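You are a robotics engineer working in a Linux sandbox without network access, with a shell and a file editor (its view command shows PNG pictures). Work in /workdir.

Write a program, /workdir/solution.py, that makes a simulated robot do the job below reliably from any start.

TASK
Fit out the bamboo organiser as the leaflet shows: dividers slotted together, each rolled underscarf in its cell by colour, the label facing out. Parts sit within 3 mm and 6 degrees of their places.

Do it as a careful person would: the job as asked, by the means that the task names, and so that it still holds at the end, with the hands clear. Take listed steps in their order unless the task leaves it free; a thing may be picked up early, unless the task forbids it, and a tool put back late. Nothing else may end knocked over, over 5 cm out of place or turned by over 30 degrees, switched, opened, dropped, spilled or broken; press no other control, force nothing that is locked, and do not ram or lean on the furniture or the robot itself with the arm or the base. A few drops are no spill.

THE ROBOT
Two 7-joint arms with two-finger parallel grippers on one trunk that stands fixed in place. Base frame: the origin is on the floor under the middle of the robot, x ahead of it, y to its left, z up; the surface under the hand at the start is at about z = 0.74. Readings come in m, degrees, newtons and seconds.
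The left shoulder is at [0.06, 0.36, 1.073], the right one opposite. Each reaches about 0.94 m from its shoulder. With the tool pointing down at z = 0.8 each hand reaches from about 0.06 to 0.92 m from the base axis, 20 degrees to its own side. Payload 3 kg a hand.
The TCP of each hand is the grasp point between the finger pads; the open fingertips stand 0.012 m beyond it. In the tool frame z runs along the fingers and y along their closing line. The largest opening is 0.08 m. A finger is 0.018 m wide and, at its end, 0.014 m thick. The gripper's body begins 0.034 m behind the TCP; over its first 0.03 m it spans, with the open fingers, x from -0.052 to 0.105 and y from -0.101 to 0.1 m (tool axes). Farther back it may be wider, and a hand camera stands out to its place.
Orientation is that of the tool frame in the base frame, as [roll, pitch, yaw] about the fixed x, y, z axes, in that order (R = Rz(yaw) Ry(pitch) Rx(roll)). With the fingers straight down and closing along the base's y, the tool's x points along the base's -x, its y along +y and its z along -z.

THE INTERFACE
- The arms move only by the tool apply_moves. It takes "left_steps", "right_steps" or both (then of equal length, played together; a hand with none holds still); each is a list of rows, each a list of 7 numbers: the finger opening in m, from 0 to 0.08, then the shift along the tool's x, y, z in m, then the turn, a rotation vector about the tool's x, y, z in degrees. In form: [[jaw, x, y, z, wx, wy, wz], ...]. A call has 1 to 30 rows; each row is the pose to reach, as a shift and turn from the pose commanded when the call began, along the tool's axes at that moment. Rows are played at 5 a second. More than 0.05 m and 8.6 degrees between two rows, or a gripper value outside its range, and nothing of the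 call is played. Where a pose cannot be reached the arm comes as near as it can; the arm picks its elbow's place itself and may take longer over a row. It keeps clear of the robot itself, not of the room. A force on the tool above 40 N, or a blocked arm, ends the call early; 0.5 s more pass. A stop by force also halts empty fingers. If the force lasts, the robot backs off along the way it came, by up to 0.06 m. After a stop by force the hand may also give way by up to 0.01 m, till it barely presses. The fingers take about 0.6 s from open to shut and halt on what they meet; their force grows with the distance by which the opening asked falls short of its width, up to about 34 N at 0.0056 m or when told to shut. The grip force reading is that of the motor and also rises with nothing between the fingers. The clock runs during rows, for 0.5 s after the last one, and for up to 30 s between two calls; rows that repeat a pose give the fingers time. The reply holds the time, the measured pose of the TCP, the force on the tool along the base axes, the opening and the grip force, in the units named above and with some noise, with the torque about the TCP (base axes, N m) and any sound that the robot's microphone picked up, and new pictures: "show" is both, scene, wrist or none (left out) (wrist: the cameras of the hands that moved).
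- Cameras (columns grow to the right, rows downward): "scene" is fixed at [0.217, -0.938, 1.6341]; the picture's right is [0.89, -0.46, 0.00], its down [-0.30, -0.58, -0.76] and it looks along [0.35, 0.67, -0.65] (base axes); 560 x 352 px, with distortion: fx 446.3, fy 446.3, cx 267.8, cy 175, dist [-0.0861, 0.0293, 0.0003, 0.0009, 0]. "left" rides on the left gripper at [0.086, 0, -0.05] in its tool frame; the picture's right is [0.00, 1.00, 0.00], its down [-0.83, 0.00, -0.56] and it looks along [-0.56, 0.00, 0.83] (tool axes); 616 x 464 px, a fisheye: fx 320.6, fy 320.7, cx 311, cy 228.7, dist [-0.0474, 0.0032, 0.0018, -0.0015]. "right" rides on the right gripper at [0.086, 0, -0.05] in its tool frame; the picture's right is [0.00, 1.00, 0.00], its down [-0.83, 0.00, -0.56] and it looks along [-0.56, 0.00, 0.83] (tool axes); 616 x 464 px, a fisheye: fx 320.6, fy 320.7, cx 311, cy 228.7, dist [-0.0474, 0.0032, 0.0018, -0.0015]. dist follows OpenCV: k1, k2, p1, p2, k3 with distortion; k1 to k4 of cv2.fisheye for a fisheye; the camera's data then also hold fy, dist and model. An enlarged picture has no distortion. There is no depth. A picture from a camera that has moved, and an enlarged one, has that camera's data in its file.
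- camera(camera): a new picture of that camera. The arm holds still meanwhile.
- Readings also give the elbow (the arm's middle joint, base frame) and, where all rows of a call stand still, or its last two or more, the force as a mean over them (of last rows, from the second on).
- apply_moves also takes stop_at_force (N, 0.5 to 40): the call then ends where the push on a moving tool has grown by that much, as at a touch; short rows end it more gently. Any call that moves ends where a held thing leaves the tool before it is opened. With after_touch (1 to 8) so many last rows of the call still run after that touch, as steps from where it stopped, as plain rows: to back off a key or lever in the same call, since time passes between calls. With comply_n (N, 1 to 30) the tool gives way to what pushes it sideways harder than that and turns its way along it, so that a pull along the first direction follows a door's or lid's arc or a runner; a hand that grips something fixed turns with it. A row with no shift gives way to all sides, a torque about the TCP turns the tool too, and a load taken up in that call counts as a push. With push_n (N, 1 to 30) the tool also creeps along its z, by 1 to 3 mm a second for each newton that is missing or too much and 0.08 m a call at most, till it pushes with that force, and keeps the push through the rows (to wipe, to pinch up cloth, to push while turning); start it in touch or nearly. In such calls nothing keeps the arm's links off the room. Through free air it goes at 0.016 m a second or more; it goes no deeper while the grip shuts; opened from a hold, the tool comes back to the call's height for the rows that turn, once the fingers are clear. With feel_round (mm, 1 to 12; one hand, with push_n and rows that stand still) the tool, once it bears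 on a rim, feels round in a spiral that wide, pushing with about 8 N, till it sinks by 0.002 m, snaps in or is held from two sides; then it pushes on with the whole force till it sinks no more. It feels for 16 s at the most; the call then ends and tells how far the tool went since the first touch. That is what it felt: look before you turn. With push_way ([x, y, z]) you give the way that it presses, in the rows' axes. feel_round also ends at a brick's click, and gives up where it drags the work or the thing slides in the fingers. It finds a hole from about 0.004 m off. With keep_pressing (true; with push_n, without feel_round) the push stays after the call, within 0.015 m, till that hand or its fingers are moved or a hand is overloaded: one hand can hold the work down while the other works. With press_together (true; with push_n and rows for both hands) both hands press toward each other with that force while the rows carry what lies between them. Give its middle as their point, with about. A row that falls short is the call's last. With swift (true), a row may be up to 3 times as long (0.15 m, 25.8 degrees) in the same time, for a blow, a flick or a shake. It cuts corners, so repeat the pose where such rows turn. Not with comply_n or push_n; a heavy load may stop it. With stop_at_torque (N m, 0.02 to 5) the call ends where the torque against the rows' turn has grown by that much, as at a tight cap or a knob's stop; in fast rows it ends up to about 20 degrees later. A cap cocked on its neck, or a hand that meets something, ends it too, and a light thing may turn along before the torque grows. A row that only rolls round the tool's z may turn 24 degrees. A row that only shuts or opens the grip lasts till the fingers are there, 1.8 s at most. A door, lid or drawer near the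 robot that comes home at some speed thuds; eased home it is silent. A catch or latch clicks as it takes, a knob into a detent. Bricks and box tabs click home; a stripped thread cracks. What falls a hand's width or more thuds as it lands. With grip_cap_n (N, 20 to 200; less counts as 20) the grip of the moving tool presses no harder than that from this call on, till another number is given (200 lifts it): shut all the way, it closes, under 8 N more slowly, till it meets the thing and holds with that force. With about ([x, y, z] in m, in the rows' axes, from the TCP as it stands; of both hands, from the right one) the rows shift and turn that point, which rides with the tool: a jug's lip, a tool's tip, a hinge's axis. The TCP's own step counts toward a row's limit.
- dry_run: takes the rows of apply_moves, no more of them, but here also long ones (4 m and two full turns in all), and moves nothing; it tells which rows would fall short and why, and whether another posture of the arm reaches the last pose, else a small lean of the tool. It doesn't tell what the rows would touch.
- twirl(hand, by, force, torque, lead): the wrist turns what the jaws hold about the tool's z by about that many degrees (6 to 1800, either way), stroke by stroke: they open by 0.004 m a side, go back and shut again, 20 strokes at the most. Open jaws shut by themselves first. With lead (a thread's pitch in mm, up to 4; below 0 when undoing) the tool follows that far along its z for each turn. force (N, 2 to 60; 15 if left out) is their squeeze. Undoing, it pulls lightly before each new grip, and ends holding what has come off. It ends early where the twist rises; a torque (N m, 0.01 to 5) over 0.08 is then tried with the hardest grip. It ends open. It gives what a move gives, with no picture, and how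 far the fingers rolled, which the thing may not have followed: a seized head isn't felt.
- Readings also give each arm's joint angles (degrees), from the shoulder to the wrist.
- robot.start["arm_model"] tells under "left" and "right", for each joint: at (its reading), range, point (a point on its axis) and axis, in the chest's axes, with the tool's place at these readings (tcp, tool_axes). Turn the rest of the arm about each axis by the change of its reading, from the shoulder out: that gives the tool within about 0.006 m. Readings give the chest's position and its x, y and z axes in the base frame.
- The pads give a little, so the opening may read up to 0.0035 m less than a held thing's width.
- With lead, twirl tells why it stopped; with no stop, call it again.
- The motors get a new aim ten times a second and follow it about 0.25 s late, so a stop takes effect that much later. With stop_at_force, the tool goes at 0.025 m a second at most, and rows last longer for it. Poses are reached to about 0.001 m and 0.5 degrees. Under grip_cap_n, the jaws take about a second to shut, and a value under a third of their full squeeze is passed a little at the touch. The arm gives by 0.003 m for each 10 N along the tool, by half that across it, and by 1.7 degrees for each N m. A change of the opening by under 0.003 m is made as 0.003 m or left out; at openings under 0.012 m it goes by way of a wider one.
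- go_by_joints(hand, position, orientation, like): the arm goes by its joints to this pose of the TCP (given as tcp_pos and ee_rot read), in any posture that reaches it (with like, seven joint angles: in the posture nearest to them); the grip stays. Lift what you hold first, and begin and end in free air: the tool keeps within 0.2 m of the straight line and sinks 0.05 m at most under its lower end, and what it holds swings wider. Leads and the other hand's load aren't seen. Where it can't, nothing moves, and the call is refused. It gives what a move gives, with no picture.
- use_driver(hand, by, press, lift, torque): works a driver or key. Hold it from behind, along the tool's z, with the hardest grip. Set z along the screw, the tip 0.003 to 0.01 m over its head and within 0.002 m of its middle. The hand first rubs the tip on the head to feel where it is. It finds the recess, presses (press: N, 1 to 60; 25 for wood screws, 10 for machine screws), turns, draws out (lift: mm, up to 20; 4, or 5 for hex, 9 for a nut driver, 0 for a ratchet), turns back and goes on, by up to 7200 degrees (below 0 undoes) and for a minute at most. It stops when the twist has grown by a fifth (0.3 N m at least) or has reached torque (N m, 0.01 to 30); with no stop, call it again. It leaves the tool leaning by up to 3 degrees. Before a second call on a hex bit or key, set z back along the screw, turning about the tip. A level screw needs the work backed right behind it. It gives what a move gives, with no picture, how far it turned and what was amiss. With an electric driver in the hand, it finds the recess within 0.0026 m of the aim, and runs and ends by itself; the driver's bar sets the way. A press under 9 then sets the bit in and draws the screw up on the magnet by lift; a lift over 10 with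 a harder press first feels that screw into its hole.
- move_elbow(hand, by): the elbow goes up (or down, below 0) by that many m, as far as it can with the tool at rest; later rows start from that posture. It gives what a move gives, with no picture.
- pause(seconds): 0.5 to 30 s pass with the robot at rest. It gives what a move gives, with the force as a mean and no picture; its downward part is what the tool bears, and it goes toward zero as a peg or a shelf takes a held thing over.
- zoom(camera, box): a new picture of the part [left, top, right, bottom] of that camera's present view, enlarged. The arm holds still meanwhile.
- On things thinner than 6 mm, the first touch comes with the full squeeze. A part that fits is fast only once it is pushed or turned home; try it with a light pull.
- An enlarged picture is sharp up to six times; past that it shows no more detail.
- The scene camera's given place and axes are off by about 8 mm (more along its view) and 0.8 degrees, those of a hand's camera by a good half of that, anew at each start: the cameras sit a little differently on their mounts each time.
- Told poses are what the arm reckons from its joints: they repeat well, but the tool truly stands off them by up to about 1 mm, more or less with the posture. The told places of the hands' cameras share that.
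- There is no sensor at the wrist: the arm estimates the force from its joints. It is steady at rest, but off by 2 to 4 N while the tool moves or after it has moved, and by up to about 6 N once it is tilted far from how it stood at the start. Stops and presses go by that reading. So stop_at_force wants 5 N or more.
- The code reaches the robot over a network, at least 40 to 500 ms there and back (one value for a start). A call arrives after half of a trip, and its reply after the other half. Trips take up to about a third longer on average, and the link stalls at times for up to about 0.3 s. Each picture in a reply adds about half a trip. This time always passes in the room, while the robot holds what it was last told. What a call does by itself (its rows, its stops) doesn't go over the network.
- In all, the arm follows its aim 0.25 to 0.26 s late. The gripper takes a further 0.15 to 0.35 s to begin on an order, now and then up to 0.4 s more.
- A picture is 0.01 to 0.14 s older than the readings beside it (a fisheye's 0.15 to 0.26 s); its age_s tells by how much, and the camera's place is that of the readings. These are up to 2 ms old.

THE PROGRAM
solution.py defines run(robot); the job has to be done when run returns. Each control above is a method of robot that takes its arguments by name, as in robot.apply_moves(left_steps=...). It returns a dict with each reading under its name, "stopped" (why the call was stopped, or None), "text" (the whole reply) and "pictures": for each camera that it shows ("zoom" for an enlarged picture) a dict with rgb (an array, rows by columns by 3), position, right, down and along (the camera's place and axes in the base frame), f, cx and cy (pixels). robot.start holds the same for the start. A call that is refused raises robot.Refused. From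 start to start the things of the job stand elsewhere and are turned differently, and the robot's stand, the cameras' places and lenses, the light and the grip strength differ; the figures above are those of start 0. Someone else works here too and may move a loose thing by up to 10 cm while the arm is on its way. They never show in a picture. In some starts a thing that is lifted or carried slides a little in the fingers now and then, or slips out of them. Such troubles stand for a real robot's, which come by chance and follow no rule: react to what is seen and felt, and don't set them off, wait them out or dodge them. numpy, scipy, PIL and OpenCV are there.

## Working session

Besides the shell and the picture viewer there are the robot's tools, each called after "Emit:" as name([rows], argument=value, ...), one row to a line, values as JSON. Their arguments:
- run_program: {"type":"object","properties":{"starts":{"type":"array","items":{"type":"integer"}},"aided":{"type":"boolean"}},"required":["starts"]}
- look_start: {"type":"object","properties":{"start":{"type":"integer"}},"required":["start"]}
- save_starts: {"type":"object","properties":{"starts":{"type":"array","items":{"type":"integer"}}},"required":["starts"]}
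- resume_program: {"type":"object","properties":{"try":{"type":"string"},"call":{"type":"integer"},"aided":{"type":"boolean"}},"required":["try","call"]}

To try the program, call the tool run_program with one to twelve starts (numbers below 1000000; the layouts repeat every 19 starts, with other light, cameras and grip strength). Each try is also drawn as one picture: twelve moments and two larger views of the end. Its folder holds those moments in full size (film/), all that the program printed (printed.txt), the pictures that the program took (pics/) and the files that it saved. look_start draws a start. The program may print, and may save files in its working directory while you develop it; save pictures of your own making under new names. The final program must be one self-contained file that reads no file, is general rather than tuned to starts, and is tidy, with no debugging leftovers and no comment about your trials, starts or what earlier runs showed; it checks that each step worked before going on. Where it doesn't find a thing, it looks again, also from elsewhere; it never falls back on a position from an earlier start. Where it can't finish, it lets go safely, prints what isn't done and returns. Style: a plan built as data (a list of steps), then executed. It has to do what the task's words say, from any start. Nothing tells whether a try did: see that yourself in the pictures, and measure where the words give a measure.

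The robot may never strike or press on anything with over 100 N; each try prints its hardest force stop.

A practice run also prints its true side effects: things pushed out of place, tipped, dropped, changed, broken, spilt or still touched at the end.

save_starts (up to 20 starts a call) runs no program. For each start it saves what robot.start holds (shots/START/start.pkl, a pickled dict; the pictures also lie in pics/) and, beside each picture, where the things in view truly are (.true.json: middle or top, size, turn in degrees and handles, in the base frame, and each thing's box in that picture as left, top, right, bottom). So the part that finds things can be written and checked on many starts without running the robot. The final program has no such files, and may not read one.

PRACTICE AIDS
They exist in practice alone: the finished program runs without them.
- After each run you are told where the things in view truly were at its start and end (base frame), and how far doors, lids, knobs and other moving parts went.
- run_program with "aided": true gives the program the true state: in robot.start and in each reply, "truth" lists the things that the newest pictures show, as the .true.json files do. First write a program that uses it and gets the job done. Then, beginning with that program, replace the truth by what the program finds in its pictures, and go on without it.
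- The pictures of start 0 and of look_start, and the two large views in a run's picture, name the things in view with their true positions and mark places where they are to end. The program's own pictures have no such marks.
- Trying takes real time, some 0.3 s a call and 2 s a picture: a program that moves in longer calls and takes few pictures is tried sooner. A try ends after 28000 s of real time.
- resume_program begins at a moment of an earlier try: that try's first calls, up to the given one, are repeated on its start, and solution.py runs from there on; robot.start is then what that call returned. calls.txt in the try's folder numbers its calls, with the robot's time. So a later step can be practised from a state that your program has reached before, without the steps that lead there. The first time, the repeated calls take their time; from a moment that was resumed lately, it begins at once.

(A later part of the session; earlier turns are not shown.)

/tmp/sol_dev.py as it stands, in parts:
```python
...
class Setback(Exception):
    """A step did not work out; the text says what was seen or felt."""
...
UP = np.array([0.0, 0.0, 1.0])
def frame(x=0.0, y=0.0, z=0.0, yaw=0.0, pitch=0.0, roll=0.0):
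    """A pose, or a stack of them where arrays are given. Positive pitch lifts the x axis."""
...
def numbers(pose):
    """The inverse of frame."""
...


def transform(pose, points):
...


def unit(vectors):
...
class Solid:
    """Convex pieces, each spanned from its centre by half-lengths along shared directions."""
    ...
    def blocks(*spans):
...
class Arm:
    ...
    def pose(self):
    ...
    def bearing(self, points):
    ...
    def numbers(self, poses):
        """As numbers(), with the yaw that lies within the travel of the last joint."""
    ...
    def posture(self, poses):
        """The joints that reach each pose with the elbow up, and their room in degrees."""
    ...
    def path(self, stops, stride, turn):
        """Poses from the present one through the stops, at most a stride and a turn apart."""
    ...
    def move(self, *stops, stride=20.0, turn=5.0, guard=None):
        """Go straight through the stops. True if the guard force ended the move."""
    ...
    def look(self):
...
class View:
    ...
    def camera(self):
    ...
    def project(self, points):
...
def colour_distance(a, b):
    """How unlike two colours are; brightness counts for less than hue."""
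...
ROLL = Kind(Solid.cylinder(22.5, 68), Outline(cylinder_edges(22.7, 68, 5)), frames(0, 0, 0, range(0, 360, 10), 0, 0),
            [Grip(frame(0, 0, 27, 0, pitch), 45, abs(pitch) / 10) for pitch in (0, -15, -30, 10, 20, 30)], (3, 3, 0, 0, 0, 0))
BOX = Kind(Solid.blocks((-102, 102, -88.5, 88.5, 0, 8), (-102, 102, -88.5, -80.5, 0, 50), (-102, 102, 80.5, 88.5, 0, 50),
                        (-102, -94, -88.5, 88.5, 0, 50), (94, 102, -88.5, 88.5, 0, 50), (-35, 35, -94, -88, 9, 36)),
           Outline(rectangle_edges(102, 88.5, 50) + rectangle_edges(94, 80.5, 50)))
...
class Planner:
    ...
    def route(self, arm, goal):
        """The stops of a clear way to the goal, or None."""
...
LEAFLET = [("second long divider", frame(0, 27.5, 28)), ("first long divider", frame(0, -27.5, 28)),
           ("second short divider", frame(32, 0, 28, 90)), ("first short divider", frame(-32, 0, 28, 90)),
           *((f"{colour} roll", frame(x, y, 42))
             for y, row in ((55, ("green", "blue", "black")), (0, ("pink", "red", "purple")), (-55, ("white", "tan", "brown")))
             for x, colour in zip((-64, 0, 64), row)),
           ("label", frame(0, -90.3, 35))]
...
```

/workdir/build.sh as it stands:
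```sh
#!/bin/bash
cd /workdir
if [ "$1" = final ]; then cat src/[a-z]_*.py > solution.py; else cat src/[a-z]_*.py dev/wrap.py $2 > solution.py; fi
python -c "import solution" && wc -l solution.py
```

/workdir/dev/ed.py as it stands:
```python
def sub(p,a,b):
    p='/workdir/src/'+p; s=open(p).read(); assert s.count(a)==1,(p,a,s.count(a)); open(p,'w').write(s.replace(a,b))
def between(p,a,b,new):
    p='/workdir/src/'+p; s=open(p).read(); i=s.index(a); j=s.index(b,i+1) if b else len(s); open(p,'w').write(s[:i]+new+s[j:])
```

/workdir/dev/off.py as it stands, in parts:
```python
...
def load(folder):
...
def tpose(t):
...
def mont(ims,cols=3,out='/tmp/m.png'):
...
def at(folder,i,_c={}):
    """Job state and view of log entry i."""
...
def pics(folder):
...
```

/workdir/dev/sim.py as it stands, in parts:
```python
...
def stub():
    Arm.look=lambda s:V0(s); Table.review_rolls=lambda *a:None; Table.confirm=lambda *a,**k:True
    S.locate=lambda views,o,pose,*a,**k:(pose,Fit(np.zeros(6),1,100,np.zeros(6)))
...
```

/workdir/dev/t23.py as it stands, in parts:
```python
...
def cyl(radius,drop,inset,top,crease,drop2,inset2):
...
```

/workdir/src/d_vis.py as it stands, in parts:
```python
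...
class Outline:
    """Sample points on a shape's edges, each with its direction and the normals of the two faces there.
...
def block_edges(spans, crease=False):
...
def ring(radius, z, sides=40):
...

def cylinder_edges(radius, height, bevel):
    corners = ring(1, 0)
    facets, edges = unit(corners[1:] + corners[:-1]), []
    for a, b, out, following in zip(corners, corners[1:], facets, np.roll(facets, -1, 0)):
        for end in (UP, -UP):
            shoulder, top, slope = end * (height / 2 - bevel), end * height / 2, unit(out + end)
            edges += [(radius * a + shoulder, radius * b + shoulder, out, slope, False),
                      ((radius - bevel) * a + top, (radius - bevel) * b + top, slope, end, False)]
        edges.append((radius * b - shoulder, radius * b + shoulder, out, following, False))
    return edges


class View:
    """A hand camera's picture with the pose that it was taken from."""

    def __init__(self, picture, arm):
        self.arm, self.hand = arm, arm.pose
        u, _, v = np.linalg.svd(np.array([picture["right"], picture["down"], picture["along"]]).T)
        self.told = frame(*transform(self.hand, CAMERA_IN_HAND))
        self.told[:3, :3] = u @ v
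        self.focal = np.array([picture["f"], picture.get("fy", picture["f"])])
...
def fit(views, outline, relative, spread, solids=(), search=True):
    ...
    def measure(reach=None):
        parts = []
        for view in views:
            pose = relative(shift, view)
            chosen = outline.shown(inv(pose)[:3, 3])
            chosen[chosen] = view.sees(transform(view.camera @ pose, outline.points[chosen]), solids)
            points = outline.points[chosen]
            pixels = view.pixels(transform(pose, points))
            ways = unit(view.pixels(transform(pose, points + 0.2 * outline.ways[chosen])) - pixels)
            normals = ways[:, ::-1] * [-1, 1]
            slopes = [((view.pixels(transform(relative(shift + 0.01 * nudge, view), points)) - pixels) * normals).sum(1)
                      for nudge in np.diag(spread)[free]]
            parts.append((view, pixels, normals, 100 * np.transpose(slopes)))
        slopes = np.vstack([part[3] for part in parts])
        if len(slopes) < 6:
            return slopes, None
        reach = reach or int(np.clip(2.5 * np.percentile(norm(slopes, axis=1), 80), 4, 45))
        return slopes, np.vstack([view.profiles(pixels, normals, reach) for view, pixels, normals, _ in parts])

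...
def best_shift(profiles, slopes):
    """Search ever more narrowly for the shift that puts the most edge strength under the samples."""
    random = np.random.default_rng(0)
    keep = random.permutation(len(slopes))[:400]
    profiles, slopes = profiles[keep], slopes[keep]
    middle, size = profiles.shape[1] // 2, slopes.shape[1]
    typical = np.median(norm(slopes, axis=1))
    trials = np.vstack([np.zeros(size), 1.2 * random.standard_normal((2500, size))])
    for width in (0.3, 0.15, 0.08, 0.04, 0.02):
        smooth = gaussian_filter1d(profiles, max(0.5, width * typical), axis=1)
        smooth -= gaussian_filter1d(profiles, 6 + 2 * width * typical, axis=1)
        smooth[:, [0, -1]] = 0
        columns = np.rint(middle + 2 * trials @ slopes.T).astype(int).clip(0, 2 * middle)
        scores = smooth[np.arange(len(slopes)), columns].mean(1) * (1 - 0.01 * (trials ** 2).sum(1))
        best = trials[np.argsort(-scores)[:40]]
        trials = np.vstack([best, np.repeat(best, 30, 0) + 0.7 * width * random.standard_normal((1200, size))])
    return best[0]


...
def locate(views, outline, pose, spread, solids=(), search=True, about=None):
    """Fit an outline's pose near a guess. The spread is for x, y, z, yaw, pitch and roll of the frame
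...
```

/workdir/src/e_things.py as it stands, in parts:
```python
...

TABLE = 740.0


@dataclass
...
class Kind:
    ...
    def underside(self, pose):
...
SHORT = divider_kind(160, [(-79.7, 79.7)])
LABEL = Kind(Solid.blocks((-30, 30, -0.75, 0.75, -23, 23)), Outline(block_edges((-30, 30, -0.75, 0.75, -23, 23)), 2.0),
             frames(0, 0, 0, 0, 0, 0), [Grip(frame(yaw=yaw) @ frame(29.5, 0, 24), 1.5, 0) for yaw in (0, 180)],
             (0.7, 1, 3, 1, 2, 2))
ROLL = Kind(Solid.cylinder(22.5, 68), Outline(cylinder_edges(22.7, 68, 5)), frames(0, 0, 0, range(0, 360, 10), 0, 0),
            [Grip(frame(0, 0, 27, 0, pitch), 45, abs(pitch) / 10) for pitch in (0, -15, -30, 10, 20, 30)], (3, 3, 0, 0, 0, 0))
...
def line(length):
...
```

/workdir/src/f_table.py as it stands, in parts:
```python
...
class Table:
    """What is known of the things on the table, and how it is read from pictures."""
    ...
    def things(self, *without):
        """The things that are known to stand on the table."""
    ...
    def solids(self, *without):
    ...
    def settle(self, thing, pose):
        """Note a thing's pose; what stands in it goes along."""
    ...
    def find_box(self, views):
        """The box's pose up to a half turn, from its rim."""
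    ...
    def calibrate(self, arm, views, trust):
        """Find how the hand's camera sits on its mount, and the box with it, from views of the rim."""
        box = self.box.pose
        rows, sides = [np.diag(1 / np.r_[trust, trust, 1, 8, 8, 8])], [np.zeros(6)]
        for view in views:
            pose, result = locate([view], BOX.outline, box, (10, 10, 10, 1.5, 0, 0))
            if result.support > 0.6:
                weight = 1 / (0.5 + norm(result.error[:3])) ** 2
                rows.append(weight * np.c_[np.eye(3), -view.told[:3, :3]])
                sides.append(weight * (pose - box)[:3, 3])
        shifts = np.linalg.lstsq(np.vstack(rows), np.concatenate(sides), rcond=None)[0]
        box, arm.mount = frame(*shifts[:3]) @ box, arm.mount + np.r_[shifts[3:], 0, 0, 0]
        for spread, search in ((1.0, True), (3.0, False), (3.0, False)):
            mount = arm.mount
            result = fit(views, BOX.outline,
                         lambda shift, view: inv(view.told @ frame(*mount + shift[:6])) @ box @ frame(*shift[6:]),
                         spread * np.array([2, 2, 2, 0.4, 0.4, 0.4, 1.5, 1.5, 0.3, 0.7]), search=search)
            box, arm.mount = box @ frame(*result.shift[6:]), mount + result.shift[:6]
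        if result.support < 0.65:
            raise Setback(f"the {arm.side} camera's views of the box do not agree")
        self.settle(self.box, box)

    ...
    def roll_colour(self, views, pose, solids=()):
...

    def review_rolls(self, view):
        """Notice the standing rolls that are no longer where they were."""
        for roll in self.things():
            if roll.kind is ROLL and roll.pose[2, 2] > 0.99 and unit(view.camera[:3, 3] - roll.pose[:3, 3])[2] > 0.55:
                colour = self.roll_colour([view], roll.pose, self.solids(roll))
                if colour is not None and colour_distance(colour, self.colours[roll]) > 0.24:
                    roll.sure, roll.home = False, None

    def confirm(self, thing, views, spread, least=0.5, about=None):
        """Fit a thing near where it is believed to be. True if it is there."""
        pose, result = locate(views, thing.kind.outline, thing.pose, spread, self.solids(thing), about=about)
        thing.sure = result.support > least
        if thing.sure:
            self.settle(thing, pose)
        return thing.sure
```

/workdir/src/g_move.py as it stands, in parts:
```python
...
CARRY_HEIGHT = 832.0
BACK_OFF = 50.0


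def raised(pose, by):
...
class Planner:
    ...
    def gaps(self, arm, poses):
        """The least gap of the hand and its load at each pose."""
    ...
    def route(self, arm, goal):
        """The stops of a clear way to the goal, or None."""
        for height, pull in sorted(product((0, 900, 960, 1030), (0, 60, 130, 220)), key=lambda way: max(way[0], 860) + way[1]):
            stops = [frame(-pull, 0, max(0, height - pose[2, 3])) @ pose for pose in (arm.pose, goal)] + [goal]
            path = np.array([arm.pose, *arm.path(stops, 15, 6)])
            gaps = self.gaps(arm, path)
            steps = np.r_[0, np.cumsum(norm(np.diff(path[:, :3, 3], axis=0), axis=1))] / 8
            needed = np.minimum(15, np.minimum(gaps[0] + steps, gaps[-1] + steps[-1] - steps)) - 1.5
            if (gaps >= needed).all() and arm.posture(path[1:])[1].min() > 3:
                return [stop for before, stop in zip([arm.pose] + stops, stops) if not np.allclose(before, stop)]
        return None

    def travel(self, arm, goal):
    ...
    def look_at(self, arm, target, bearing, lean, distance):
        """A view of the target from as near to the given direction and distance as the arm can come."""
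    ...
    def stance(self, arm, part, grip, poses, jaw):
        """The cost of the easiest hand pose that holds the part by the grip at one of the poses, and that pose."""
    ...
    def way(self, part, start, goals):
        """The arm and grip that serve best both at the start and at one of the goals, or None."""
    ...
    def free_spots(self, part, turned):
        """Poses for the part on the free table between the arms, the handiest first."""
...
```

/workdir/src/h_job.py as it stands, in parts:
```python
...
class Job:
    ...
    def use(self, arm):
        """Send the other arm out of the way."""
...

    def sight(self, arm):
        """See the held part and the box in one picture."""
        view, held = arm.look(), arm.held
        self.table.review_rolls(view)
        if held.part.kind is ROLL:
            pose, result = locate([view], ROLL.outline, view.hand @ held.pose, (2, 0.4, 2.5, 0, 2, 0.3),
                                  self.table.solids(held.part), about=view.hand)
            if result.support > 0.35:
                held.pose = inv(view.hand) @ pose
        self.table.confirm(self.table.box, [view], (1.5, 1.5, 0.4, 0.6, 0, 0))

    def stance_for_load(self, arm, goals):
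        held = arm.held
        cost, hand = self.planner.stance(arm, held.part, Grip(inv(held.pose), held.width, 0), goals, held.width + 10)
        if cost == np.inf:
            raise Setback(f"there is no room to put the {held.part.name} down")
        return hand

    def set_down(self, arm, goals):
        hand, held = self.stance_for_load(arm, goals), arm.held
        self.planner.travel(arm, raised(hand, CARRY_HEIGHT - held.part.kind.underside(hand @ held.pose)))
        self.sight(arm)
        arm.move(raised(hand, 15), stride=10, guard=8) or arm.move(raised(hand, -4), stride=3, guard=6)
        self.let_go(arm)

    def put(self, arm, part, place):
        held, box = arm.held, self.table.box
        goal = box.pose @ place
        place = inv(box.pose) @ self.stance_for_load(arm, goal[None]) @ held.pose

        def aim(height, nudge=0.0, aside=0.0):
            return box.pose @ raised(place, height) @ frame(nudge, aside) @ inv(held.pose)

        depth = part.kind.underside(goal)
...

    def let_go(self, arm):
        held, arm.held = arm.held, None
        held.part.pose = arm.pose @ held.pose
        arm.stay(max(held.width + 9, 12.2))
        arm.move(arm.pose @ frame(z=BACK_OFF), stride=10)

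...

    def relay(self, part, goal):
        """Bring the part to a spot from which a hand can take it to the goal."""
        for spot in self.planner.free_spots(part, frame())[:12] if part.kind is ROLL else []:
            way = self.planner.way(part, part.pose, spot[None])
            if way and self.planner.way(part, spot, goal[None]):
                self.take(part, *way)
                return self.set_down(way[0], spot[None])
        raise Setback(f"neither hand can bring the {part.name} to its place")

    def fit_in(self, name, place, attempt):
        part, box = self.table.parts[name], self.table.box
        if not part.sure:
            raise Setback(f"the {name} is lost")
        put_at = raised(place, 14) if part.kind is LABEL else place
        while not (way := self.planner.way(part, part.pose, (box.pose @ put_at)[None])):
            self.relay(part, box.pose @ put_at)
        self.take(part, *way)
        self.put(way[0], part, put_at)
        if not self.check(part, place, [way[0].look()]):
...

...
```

```bash
cd /workdir && python - <<'E'
import sys; sys.path.insert(0,'dev')
from ed import *
sub('f_table.py',"np.r_[trust, trust, 1, 8, 8, 8]","np.r_[trust, trust, 0.01, 8, 8, 8]")
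sub('f_table.py',"[2, 2, 2, 0.4, 0.4, 0.4, 1.5, 1.5, 0.3, 0.7]","[2, 2, 2, 0.4, 0.4, 0.4, 1.5, 1.5, 0, 0.7]")
between('d_vis.py',"def cylinder_edges","class View",'''def cylinder_edges(radius, height, bevel):
    """The sides and both shoulders of a cylinder with bevelled ends."""
    corners, shoulder = ring(1, 0), UP * (height / 2 - bevel)
    facets, edges = unit(corners[1:] + corners[:-1]), []
    for a, b, out, following in zip(corners * radius, corners[1:] * radius, facets, np.roll(facets, -1, 0)):
        edges += [(a + shoulder, b + shoulder, out, unit(out + UP), True), (a - shoulder, b - shoulder, out, unit(out - UP), False),
                  (b - shoulder, b + shoulder, out, following, False)]
    return edges


''')
E
cat > dev/t24.py <<'E'
from off import *
from t23 import cyl
variants={'new':ROLL.outline,'23,4.5':cyl(22.9,4.5,5,False,True,4.5,4.5),'22.8,4':cyl(22.8,4,4,False,True,4,4)}
res={k:[] for k in variants}
for f in sorted(glob.glob('/workdir/runs/013_*')):
    L=pickle.load(open(f+'/log.pkl','rb'))
    link,A,V,truth=load(f); T=Table([A['left'],A['right']]); sv={s:[v for v in V[s] if not (L[v.i][3] and 'fit' in L[v.i][3]['step'])] for s in V}
    T.settle(T.box,T.find_box(sv['left'][:3])); T.calibrate(A['left'],sv['left'],20); T.calibrate(A['right'],sv['right'],1)
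    B0=T.box.pose
    for i in pics(f):
        st=L[i][3]; n=(st['step'] or '')[8:]
        if 'roll' not in n or any(a[4] for a in st['arms'].values()): continue
        job,v=at(f,i); v.arm.mount=A[v.arm.side].mount; T=job.table; r=T.parts[n]; tr=v.truth
        t=min([t for t in tr if 'rolled' in t['name']],key=lambda t:norm(np.array(t['centre'])*1000-r.pose[:3,3]))
        P=frame(*np.array(t['centre'])*1000); inbox=r.home is T.box; so=T.solids(r); bz=0
        if inbox:
            B,_=locate([v],BOX.outline,frame(z=740-T.box.pose[2,3])@T.box.pose,(1.5,1.5,.4,.6,0,0),T.solids(T.box)); tb=tpose([t for t in tr if 'bamboo' in t['name']][0]); P=frame(*(B@inv(tb)@P)[:3,3]); bz=B[2,3]-740
        for k,o in variants.items():
            p,q=locate([v],o,frame(1,-1,0)@P,(2.5,2.5,0.2,0,0,0),so)
            res[k].append((f[-1]+v.arm.side[0],inbox,*(v.hand[:3,:3].T@(p-P)[:3,3])[:2],bz,q.support))
for k,R in res.items():
    print(k)
    for inbox in(False,True):
        K=np.array([r[0] for r in R if r[1]==inbox]); E=np.array([r[2:] for r in R if r[1]==inbox])
        print('  ',inbox,'mean',E.mean(0),'sd',E.std(0),{g:E[K==g].mean(0)[[0,1,2]].round(1).tolist() for g in sorted(set(K.tolist()))})
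E
python dev/t24.py
```

```text
new
   False mean [-0.2  -0.19  0.    0.67] sd [0.77 0.56 0.   0.11] {'0l': [-0.3, 0.5, 0.0], '0r': [1.1, -0.7, 0.0], '2l': [-0.9, 0.5, 0.0], '2r': [-0.4, 0.1, 0.0], '3l': [0.0, 0.4, 0.0], '3r': [-0.3, -0.2, 0.0], '4l': [-0.6, -0.5, 0.0], '4r': [-0.3, -0.5, 0.0]}
   True mean [-0.62  0.14  0.15  0.58] sd [0.82 0.44 0.14 0.07] {'0l': [0.6, 0.1, 0.1], '0r': [-0.5, 0.0, 0.2], '2l': [-0.6, 0.5, 0.2], '2r': [-1.5, -0.1, 0.2], '3r': [-0.9, 0.2, 0.1], '4l': [-0.1, 0.2, 0.2], '4r': [-0.5, -0.1, 0.0]}
23,4.5
   False mean [-0.2  -0.19  0.    0.7 ] sd [0.76 0.55 0.   0.07] {'0l': [0.2, 0.3, 0.0], '0r': [0.9, -0.7, 0.0], '2l': [-0.9, 0.3, 0.0], '2r': [-0.6, 0.2, 0.0], '3l': [-0.1, -0.0, 0.0], '3r': [-0.3, -0.0, 0.0], '4l': [-0.5, -0.6, 0.0], '4r': [-0.3, -0.5, 0.0]}
   True mean [-0.67  0.    0.15  0.74] sd [0.59 0.43 0.14 0.07] {'0l': [0.4, -0.2, 0.1], '0r': [-0.7, -0.3, 0.2], '2l': [-0.7, 0.4, 0.2], '2r': [-1.1, -0.2, 0.2], '3r': [-0.9, 0.0, 0.1], '4l': [-0.3, 0.1, 0.2], '4r': [-0.6, 0.1, 0.0]}
22.8,4
   False mean [-0.42 -0.18  0.    0.63] sd [0.92 0.59 0.   0.1 ] {'0l': [-0.1, 0.3, 0.0], '0r': [0.7, -0.7, 0.0], '2l': [-1.0, 0.3, 0.0], '2r': [-0.7, 0.2, 0.0], '3l': [-0.4, -0.0, 0.0], '3r': [-0.6, -0.0, 0.0], '4l': [-0.8, -0.6, 0.0], '4r': [-0.5, -0.5, 0.0]}
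   True mean [-1.08  0.    0.15  0.76] sd [0.54 0.44 0.14 0.07] {'0l': [-0.0, -0.1, 0.1], '0r': [-1.0, -0.3, 0.2], '2l': [-1.2, 0.4, 0.2], '2r': [-1.5, -0.2, 0.2], '3r': [-1.2, 0.1, 0.1], '4l': [-0.8, 0.0, 0.2], '4r': [-1.0, 0.1, 0.0]}
```

```bash
cd /workdir && sed -i "s/^variants=.*/variants={str(a):cyl(a[0],a[1],a[1],False,True,a[2],a[2]) for a in((22.9,5,4),(22.9,5.4,3),(23.05,5,5),(23.05,5.4,4.5),(23.2,5.2,5))}/; s/,{g:E.*$/)/" dev/t24.py && python dev/t24.py
```

```text
(22.9, 5, 4)
   False mean [ 0.07 -0.21  0.    0.69] sd [0.73 0.55 0.   0.09]
   True mean [-0.45  0.04  0.15  0.68] sd [0.6  0.46 0.14 0.07]
(22.9, 5.4, 3)
   False mean [ 0.28 -0.17  0.    0.63] sd [0.73 0.55 0.   0.1 ]
   True mean [-0.21  0.06  0.15  0.61] sd [0.73 0.46 0.14 0.08]
(23.05, 5, 5)
   False mean [ 0.21 -0.18  0.    0.8 ] sd [0.76 0.55 0.   0.07]
   True mean [-0.22 -0.01  0.15  0.75] sd [0.53 0.44 0.14 0.07]
(23.05, 5.4, 4.5)
   False mean [ 0.38 -0.2   0.    0.8 ] sd [0.76 0.56 0.   0.07]
   True mean [-0.12 -0.    0.15  0.72] sd [0.51 0.44 0.14 0.07]
(23.2, 5.2, 5)
   False mean [ 0.49 -0.16  0.    0.8 ] sd [0.75 0.56 0.   0.07]
   True mean [ 0.2  -0.03  0.15  0.78] sd [0.51 0.45 0.14 0.07]
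```

```bash
cd /workdir && sed -i 's/cylinder_edges(22.7, 68, 5)/cylinder_edges(23.1, 68, 5.1)/' src/e_things.py && cat > dev/t25.py <<'E'
from off import *
def wire(v,o,T,d,scale,col):
    eye=(inv(T)@v.camera)[:3,3]
    for a,b,n1,n2,cr in o.edges:
        a,b=np.array(a,float),np.array(b,float); f=[(np.array(n)@(eye-(a+b)/2))>0 for n in(n1,n2)]
        if f[0] or f[1]:
            P=(v.project(transform(T,np.linspace(a,b,12)))+.5)*scale
            d.line([tuple(p) for p in P],fill=col)
if __name__=='__main__':
  ims=[]
  for f,i in(('013_start0',227),('013_start0',233),('013_start2',220),('013_start3',220),('013_start4',216),('013_start4',220)):
    job,v=at('/workdir/runs/'+f,i)
    if v is None: print('no',f,i); continue
    h=v.arm.held
    im=Image.fromarray((v.rgb*1.3).clip(0,255).astype(np.uint8)).resize((616*3,464*3),Image.BICUBIC); d=ImageDraw.Draw(im)
    if h: wire(v,h.part.kind.outline,v.hand@h.pose,d,3,(0,255,0))
    ims.append(im.crop((780,200,1080,1200)))
  mont(ims,6)
E
python dev/t25.py
```

```text
(no output)
```

View /tmp/m.png

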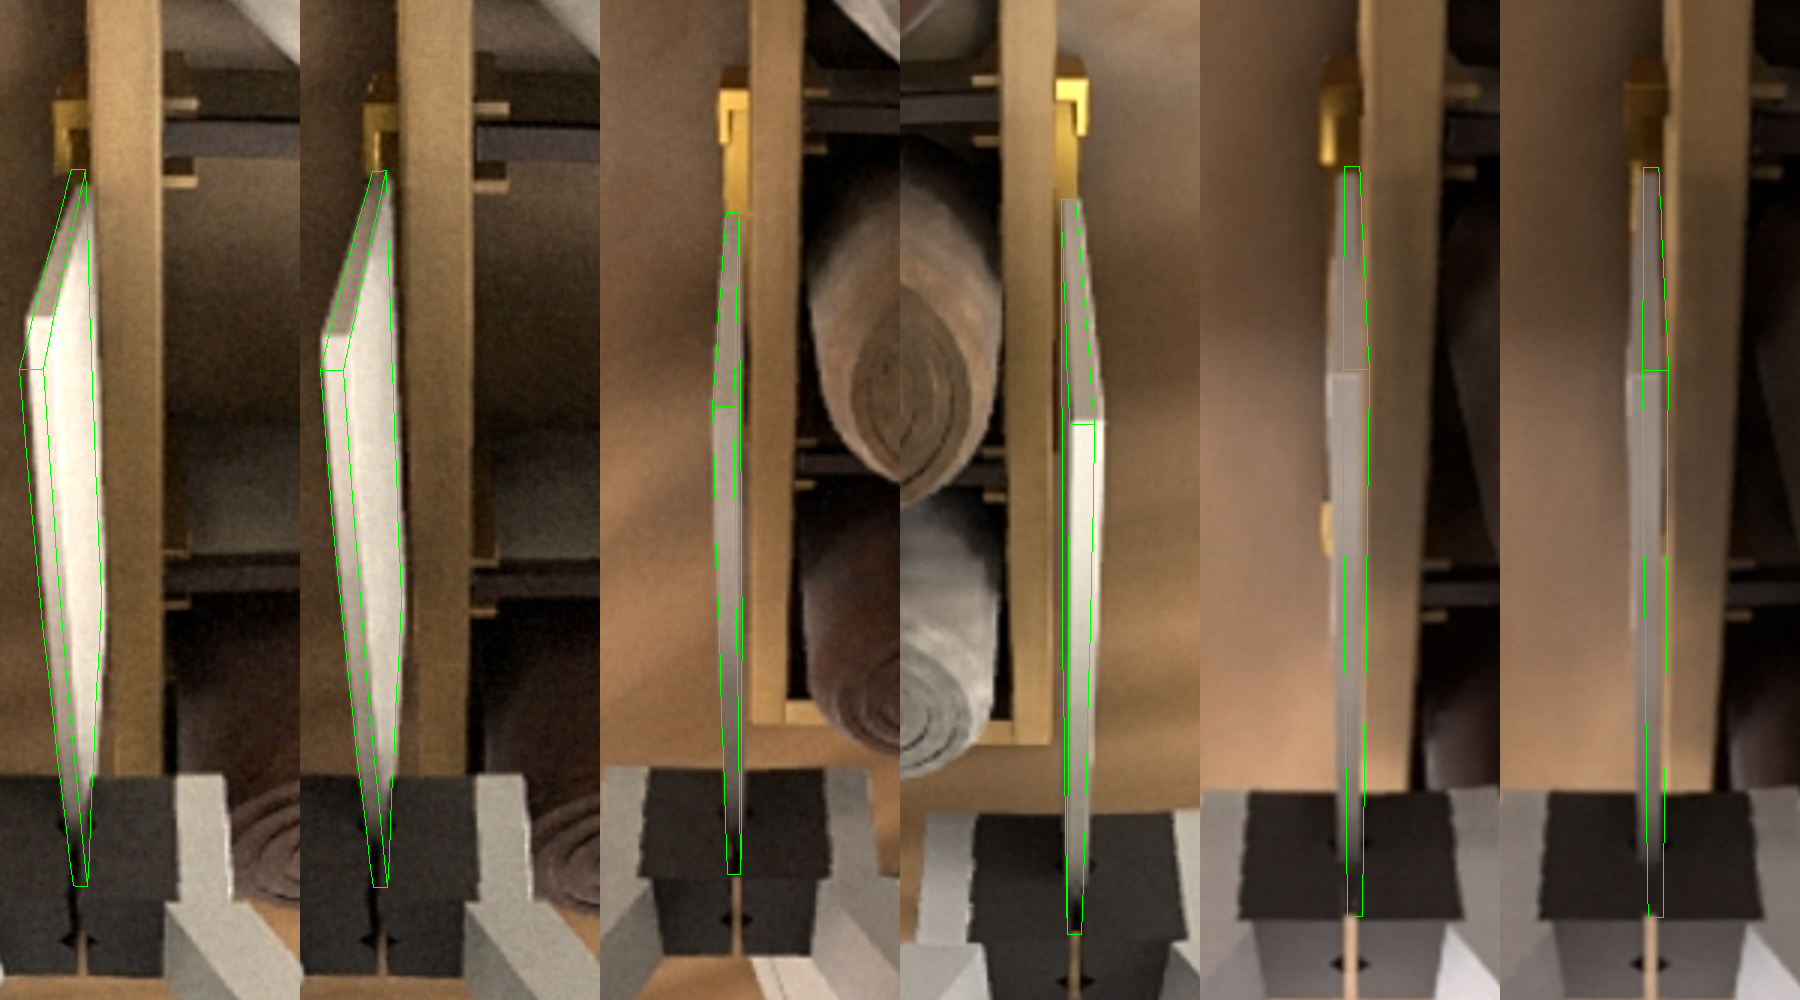

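```bash
cd /workdir && python - <<'E'
import sys; sys.path.insert(0,'dev')
from ed import *
sub('d_vis.py',"    typical = np.median(norm(slopes, axis=1))\n","    weights = norm(slopes, axis=1) / norm(slopes, axis=1).sum()\n    typical = weights @ norm(slopes, axis=1)\n")
sub('d_vis.py',"columns].mean(1) * (1","columns] @ weights * (1")
sub('d_vis.py',"2.5 * np.percentile(norm(slopes, axis=1), 80)","2.5 * np.percentile(norm(slopes, axis=1), 97)")
sub('e_things.py',"Outline(block_edges((-30, 30, -0.75, 0.75, -23, 23)), 2.0)","Outline(block_edges((-30, 30, -0.75, 0.75, -23, 23), True), 2.0)")
E
cat > dev/t26.py <<'E'
from off import *
from t25 import wire
def word(n): return 'rolled' if 'roll' in n else 'long' if 'long' in n else 'short divider' if 'short' in n else 'label'
for f in sorted(glob.glob('/workdir/runs/013_*')):
    L=pickle.load(open(f+'/log.pkl','rb')); cnt={}
    for i in pics(f):
        st=L[i][3]; hs=[a[4] for a in st['arms'].values() if a[4]]
        if not hs or 'roll' in hs[0][0]: continue
        cnt[hs[0][0]]=cnt.get(hs[0][0],0)+1
        if cnt[hs[0][0]]>(3 if 'label' in hs[0][0] else 1): continue
        job,v=at(f,i); h=v.arm.held; o=h.part.kind.outline; P=v.hand@h.pose
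        P1,r1=locate([v],o,P,(0,.7,0,.4,0,.6),about=v.hand)
        P2,r2=locate([v],o,P1,(1,0.1,3,0,3,0),about=v.hand)
        t=min([t for t in v.truth if word(h.part.name) in t['name']],key=lambda t:norm(np.array(t['centre'])*1000-P[:3,3]))
        R=v.hand[:3,:3].T
        print(f[-1],i,h.part.name[-13:],'lat',r1.shift[[1,3,5]],round(r1.support,2),'fit',(R@(P2-P)[:3,3])[[0,2]].round(1),r2.shift[4].round(1),round(r2.support,2),'true',(R@(np.array(t['centre'])*1000-P[:3,3]))[[0,2]].round(1),t['tilt'])
E
python dev/t26.py
```

```text
0 40  long divider lat [-0.11 -0.24 -0.23] 0.64 fit [0.2 0. ] 0.0 0.68 true [-0.   0.2] 1
0 53  long divider lat [-0.27  0.09  0.4 ] 0.67 fit [-0.   0.2] 0.1 0.69 true [-0.4  0.2] 0
0 66 short divider lat [ 0.87  0.07 -0.39] 0.73 fit [-0.3 -0.5] -0.4 0.9 true [-0.2 -5.2] 0
0 117 short divider lat [-0.1  -0.2   0.15] 0.58 fit [0.4 0.3] 0.7 0.7 true [0.7 0.7] 0
0 225 label lat [ 0.44 -0.09  0.29] 0.71 fit [-0.2 -0.2] 0.5 0.73 true [ 2.2 -4.4] 6
0 227 label lat [ 0.42 -0.05  0.29] 0.71 fit [-0.1  0.3] 0.8 0.74 true [ 1.5 -4.4] 5
0 229 label lat [0.24 0.22 0.13] 0.66 fit [-0.4 -0.2] 0.9 0.7 true [ 0.1 -2. ] 3
2 38  long divider lat [ 0.32 -0.06 -0.23] 0.87 fit [-0.5  0.2] 0.5 0.82 true [0.8 0.2] 0
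2 51  long divider lat [ 0.14  0.11 -0.07] 0.72 fit [-0.5  1.6] -0.7 0.72 true [ 0.8 -0.2] 0
2 64 short divider lat [ 0.22 -0.05  0.05] 0.76 fit [0.1 1.2] -1.1 0.86 true [ 0.7 -0.3] 0
2 77 short divider lat [ 0.29 -0.14 -0.07] 0.81 fit [0.  1.3] -1.1 0.89 true [ 1. -0.] 0
2 220 label lat [-0.07 -0.03 -0.12] 0.54 fit [ 0.4 -0.1] 0.2 0.55 true [1.  0.7] 0
2 222 label lat [-0.06  0.02  0.12] 0.63 fit [ 0.4 -0.1] 0.2 0.66 true [1.2 0.3] 0
3 40  long divider lat [ 0.07 -0.18 -0.08] 0.7 fit [0.1 0. ] -0.1 0.7 true [-0.6 -0.3] 0
3 53  long divider lat [ 0.19 -0.31  0.13] 0.76 fit [-0.  -0.4] -0.4 0.78 true [-0. -0.] 0
3 66 short divider lat [0.12 0.13 0.12] 0.85 fit [0. 1.] -0.6 0.9 true [ 0.4 -0.3] 0
3 79 short divider lat [0.41 0.12 0.14] 0.72 fit [-0.4  0.6] -0.8 0.82 true [-0.2 -0.1] 0
3 220 label lat [ 0.43 -0.1   0.37] 0.56 fit [ 0.  -0.4] 0.1 0.59 true [-0.5  0.1] 0
3 222 label lat [ 0.39 -0.12  0.44] 0.57 fit [ 0.1 -0.4] 0.1 0.59 true [0.5 0.5] 0
4 38  long divider lat [-0.32  0.34 -0.14] 0.82 fit [ 0.1 -0.1] -0.5 0.85 true [ 1.1 -0.1] 0
4 51  long divider lat [-0.6   0.4   0.23] 0.88 fit [-0.2  2.2] 1.1 0.86 true [0.3 0.1] 1
4 64 short divider lat [-0.24  0.09 -0.02] 0.86 fit [-0.1 -0.8] 0.4 0.81 true [0.5 0.1] 0
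4 77 short divider lat [-0.31  0.32  0.04] 0.82 fit [-0.  -0.5] 0.5 0.84 true [ 1.1 -0.2] 0
4 214 label lat [-0.13  0.36 -0.3 ] 0.54 fit [ 0.6 -0.5] 0.3 0.56 true [ 1.8 -0.3] 0
4 216 label lat [-0.32  0.18 -0.16] 0.46 fit [ 0.8 -0.7] 0.3 0.5 true [0.8 0. ] 1
4 218 label lat [-0.6   0.36  0.73] 0.42 fit [-1.5  1.1] -1.7 0.45 true [1.5 0.1] 0
```

```bash
cd /workdir && python - <<'E'
import sys; sys.path.insert(0,'dev')
from ed import *
between('h_job.py',"    def sight(self","    def stance_for_load",'''    def sight(self, arm):
        """Take a picture and see in it whether the box and the rolls still stand where they did."""
        view = arm.look()
        self.table.review_rolls(view)
        if not self.table.confirm(self.table.box, [view], (1.5, 1.5, 0.3, 0.6, 0, 0)):
            raise Setback("the box is not where it was")
        return view

''')
sub('h_job.py',"        self.sight(arm)\n        arm.move(raised(hand, 15)","        self.table.review_rolls(arm.look())\n        arm.move(raised(hand, 15)")
between('h_job.py',"    def put(self","    def let_go(self",'''    def put(self, arm, place):
        """Carry the held part over the box and lower it into its place."""
        held, box = arm.held, self.table.box
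        place = inv(box.pose) @ self.stance_for_load(arm, (box.pose @ place)[None]) @ held.pose
        seat = held.part.kind.underside(place)

        def aim(height, along=0.0, across=0.0):
            return box.pose @ raised(place, height - seat) @ frame(along, across) @ inv(held.pose)

        lower = self.lower_label if held.part.kind is LABEL else self.lower_part
        self.planner.travel(arm, aim(CARRY_HEIGHT - TABLE))
        for nudge in ((0, 0), (1, 1), (-1, -1), (2, -1), (-2, 1), (0, 0)):
            self.sight(arm)
            if lower(arm, aim, seat, *nudge):
                self.let_go(arm)
                held.part.home = box
                return
            arm.move(raised(arm.pose, aim(CARRY_HEIGHT - TABLE)[2, 3] - arm.pose[2, 3]), stride=8)
        raise Setback(f"the {held.part.name} does not go in")

    def lower_part(self, arm, aim, seat, along, across):
        """True if the part went down to its seat; it may hang lower in the fingers than it did."""
        arm.move(aim(CARRY_HEIGHT - TABLE - 4, along, across))
        arm.move(aim(seat - 3, along, across), stride=3, guard=8)
        return arm.pose[2, 3] - aim(seat)[2, 3] < SLIDE

    def lower_label(self, arm, aim, seat, along, _):
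        """Rest the label on the wall, which levels it and tells its height, then slide it down into the holder."""
        held = arm.held
        arm.move(aim(RIM + 22, 0, 5.5), stride=8)
        if not arm.move(aim(RIM - 5, 0, 5.5), stride=2, guard=9):
            return False
        held.pose = inv(arm.pose) @ raised(arm.pose @ held.pose, aim(RIM)[2, 3] - arm.pose[2, 3])
        held.pose = self.label_in_hand(arm, self.sight(arm))
        arm.move(aim(RIM + 4, 0, 5.5), aim(RIM + 4, along, -2), stride=4)
        if arm.move(aim(RIM - 4, along, -2), aim(RIM - 8, along, 0.4), aim(seat, along, 0.4), stride=2, guard=7):
            return False
        return norm((self.label_in_hand(arm, arm.look()) - held.pose)[:3, 3]) < 1.5

    def label_in_hand(self, arm, view):
        pose, _ = locate([view], LABEL.outline, view.hand @ arm.held.pose, (2.5, 0.5, 0.2, 0.3, 0, 0.4), about=view.hand)
        return frame(x=(inv(view.hand) @ pose - arm.held.pose)[0, 3], y=(inv(view.hand) @ pose - arm.held.pose)[1, 3]) @ arm.held.pose

''')
sub('h_job.py',"self.put(way[0], part, put_at)","self.put(way[0], put_at)")
sub('h_job.py',"(1.5, 1.5, 0.4, 0.6, 0, 0)","(1.5, 1.5, 0.3, 0.6, 0, 0)")
sub('h_job.py','''            raise Setback(f"the {name} is lost")''','''            self.search(part)''')
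sub('h_job.py',"    def relay(self",'''    def search(self, part):
        arm = min(self.arms, key=lambda arm: norm(arm.pose[:3, 3] - part.pose[:3, 3]))
        target = np.r_[part.pose[:2, 3], TABLE + 20]
        self.table.fixtures.append(Solid.blocks((150, 1400, -1200, 900, TABLE, CARRY_HEIGHT + 20)))
        try:
            for turn, lean in ((0, 8), (80, 28), (-80, 28), (0, 34)):
                self.planner.look_at(self.use(arm), target, arm.bearing(target) + turn, lean, 240)
        finally:
            self.table.fixtures.pop()
        raise Setback(f"the {part.name} is lost")

    def relay(self''')
sub('e_things.py',"TABLE = 740.0\n","TABLE = 740.0\nRIM = 50.0\n")
sub('g_move.py',"BACK_OFF = 50.0\n","BACK_OFF = 50.0\nSLIDE = 13.0\n")
between('f_table.py',"    def review_rolls","    def confirm",'''    def review_rolls(self, view):
        """Notice the rolls that no longer stand on the table where they did."""
        for roll in self.things():
            if (roll.kind is ROLL and not roll.home and roll.pose[2, 2] > 0.99
                    and unit(view.camera[:3, 3] - roll.pose[:3, 3])[2] > 0.55):
                colour = self.roll_colour([view], roll.pose, self.solids(roll))
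                if colour is not None and colour_distance(colour, self.colours[roll]) > 0.15:
                    self.confirm(roll, [view], (2, 2, 0, 0, 0, 0), 0.4)

''')
E
cat > dev/s4.py <<'E'
from off import *
job,_=at('/workdir/runs/013_start0',203); T=job.table; P=job.planner; part=T.parts['tan roll']; arm=job.right
spot=P.free_spots(part,frame())[0]; way=P.way(part,part.pose,spot[None]); print(numbers(way[1].pose))
arm.jaw=61; c,hand=P.stance(arm,part,way[1],part.pose[None],61); goal=hand@frame(z=50); print(numbers(arm.pose),numbers(goal))
for height,pull in product((0,900,960,1030),(0,60,130,220)):
    stops=[frame(-pull,0,max(0,height-pose[2,3]))@pose for pose in(arm.pose,goal)]+[goal]
    path=np.array([arm.pose,*arm.path(stops,15,6)]); gaps=P.gaps(arm,path)
    steps=np.r_[0,np.cumsum(norm(np.diff(path[:,:3,3],axis=0),axis=1))]/8
    needed=np.minimum(15,np.minimum(gaps[0]+steps,gaps[-1]+steps[-1]-steps))-1.5
    print(height,pull,(gaps-needed).min().round(1),(gaps-needed).argmin(),len(gaps),gaps[[0,-1]].round(),arm.posture(path[1:])[1].min().round())
E
python dev/s4.py
```

```text
[ 0.  0. 27.  0. 20.  0.]
[722.6  94.7 854.8  53.2  10.1   0.2] [ 872.72 -296.72  847.98   40.     20.      0.  ]
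0 0 -8.5 16 31 [25. 29.] 33.0
0 60 8.2 14 37 [25. 29.] 36.0
0 130 9.1 16 47 [25. 29.] 36.0
0 220 10.0 18 59 [25. 29.] 36.0
900 0 11.1 0 37 [25. 29.] 34.0
900 60 11.1 0 41 [25. 29.] 36.0
900 130 11.1 0 49 [25. 29.] 36.0
900 220 11.1 0 60 [25. 29.] 36.0
960 0 11.1 0 45 [25. 29.] 31.0
960 60 11.1 0 47 [25. 29.] 36.0
960 130 11.1 0 53 [25. 29.] 36.0
960 220 11.1 0 63 [25. 29.] 36.0
1030 0 11.1 0 54 [25. 29.] 25.0
1030 60 11.1 0 55 [25. 29.] 35.0
1030 130 11.1 0 59 [25. 29.] 36.0
1030 220 11.1 0 68 [25. 29.] 36.0
```

```bash
cd /workdir && cat > dev/s4.py <<'E'
from off import *
job,_=at('/workdir/runs/013_start0',204); L=pickle.load(open('/workdir/runs/013_start0/log.pkl','rb')); job.left.link.readings=L[203][2]
T=job.table; P=job.planner; part=T.parts['tan roll']; arm=job.right
print(P.way(part,part.pose,(T.box.pose@dict(LEAFLET)['tan roll'])[None]))
for spot in P.free_spots(part,frame())[:1]:
  way=P.way(part,part.pose,spot[None]); print(numbers(way[1].pose))
  arm.jaw=61; c,hand=P.stance(arm,part,way[1],part.pose[None],61); goal=hand@frame(z=50); print(numbers(arm.pose),numbers(goal),P.route(arm,goal) is None)
E
python dev/s4.py
```

```text
(<sol_dev.Arm object at 0x7f4ae3a4a850>, Grip(pose=array([[ 0.98, -0.  , -0.17,  0.  ],
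       [ 0.  ,  1.  , -0.  ,  0.  ],
       [ 0.17,  0.  ,  0.98, 27.  ],
       [ 0.  ,  0.  ,  0.  ,  1.  ]]), width=45, cost=1.0))
[ 0.  0. 27.  0. 20.  0.]
[722.6  94.7 854.8  53.2  10.1   0.2] [ 872.72 -296.72  847.98   40.     20.      0.  ] False
```

```bash
cd /workdir && cat >> dev/s4.py <<'E'
way=P.way(part,part.pose,(T.box.pose@dict(LEAFLET)['tan roll'])[None]); c,hand=P.stance(arm,part,way[1],part.pose[None],61); goal=hand@frame(z=50); print(c,arm.numbers(goal),arm.numbers(arm.pose),arm.posture(goal[None]))
for height,pull in product((0,960),(0,130)):
    stops=[frame(-pull,0,max(0,height-pose[2,3]))@pose for pose in(arm.pose,goal)]+[goal]
    path=np.array([arm.pose,*arm.path(stops,15,6)]); gaps=P.gaps(arm,path)
    steps=np.r_[0,np.cumsum(norm(np.diff(path[:,:3,3],axis=0),axis=1))]/8
    needed=np.minimum(15,np.minimum(gaps[0]+steps,gaps[-1]+steps[-1]-steps))-1.5
    r=arm.posture(path[1:])[1]
    print(height,pull,(gaps-needed).min().round(1),(gaps-needed).argmin(),len(gaps),gaps[[0,-1]].round(),r.min().round(),r.argmin())
E
python dev/s4.py | tail -6
```

```text
[722.6  94.7 854.8  53.2  10.1   0.2] [ 872.72 -296.72  847.98   40.     20.      0.  ] False
6.008747205508389 [ 877.14 -285.72  850.24   -0.     10.      0.  ] [722.6  94.7 854.8  53.2  10.1   0.2] (array([[ 5.32, 63.07,  0.  , 54.38, -1.17, 52.6 ,  5.97]]), array([24.38]))
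0 0 -10.5 28 31 [24. 13.] 24.0 28
0 130 -0.3 45 47 [24. 13.] 24.0 45
960 0 -0.5 42 45 [24. 13.] 22.0 35
960 130 -0.3 51 53 [24. 13.] 24.0 51
```

```bash
cd /workdir && python - <<'E'
import sys; sys.path.insert(0,'dev')
from ed import *
sub('g_move.py',"""        for height, pull in sorted(product((0, 900, 960, 1030), (0, 60, 130, 220)), key=lambda way: max(way[0], 860) + way[1]):""",
"""        ways = sorted(product((0, 900, 960, 1030), (0, 60, 130, 220)), key=lambda way: max(way[0], 860) + way[1])
        for margin, (height, pull) in product((15, 6), ways):""")
sub('g_move.py',"np.minimum(15, np.minimum","np.minimum(margin, np.minimum")
E
sed -i 's/^    Arm.look=lambda s:V0(s);/    Job.lower_label=lambda s,arm,aim,seat,*a:(arm.move(aim(72,0,5.5),aim(50,0,5.5),aim(seat)),True)[1]; Arm.look=lambda s:V0(s);/' dev/sim.py; python dev/sim.py 38 40 && ./build.sh dev
```

```text
38 L L L L R R R R R R R10 R10 L L calls 129 gj 2 elbow -138 5
40 L L L L L R L R L R R10 L R R L L calls 153 gj 2 elbow -195 8
1226 solution.py
```

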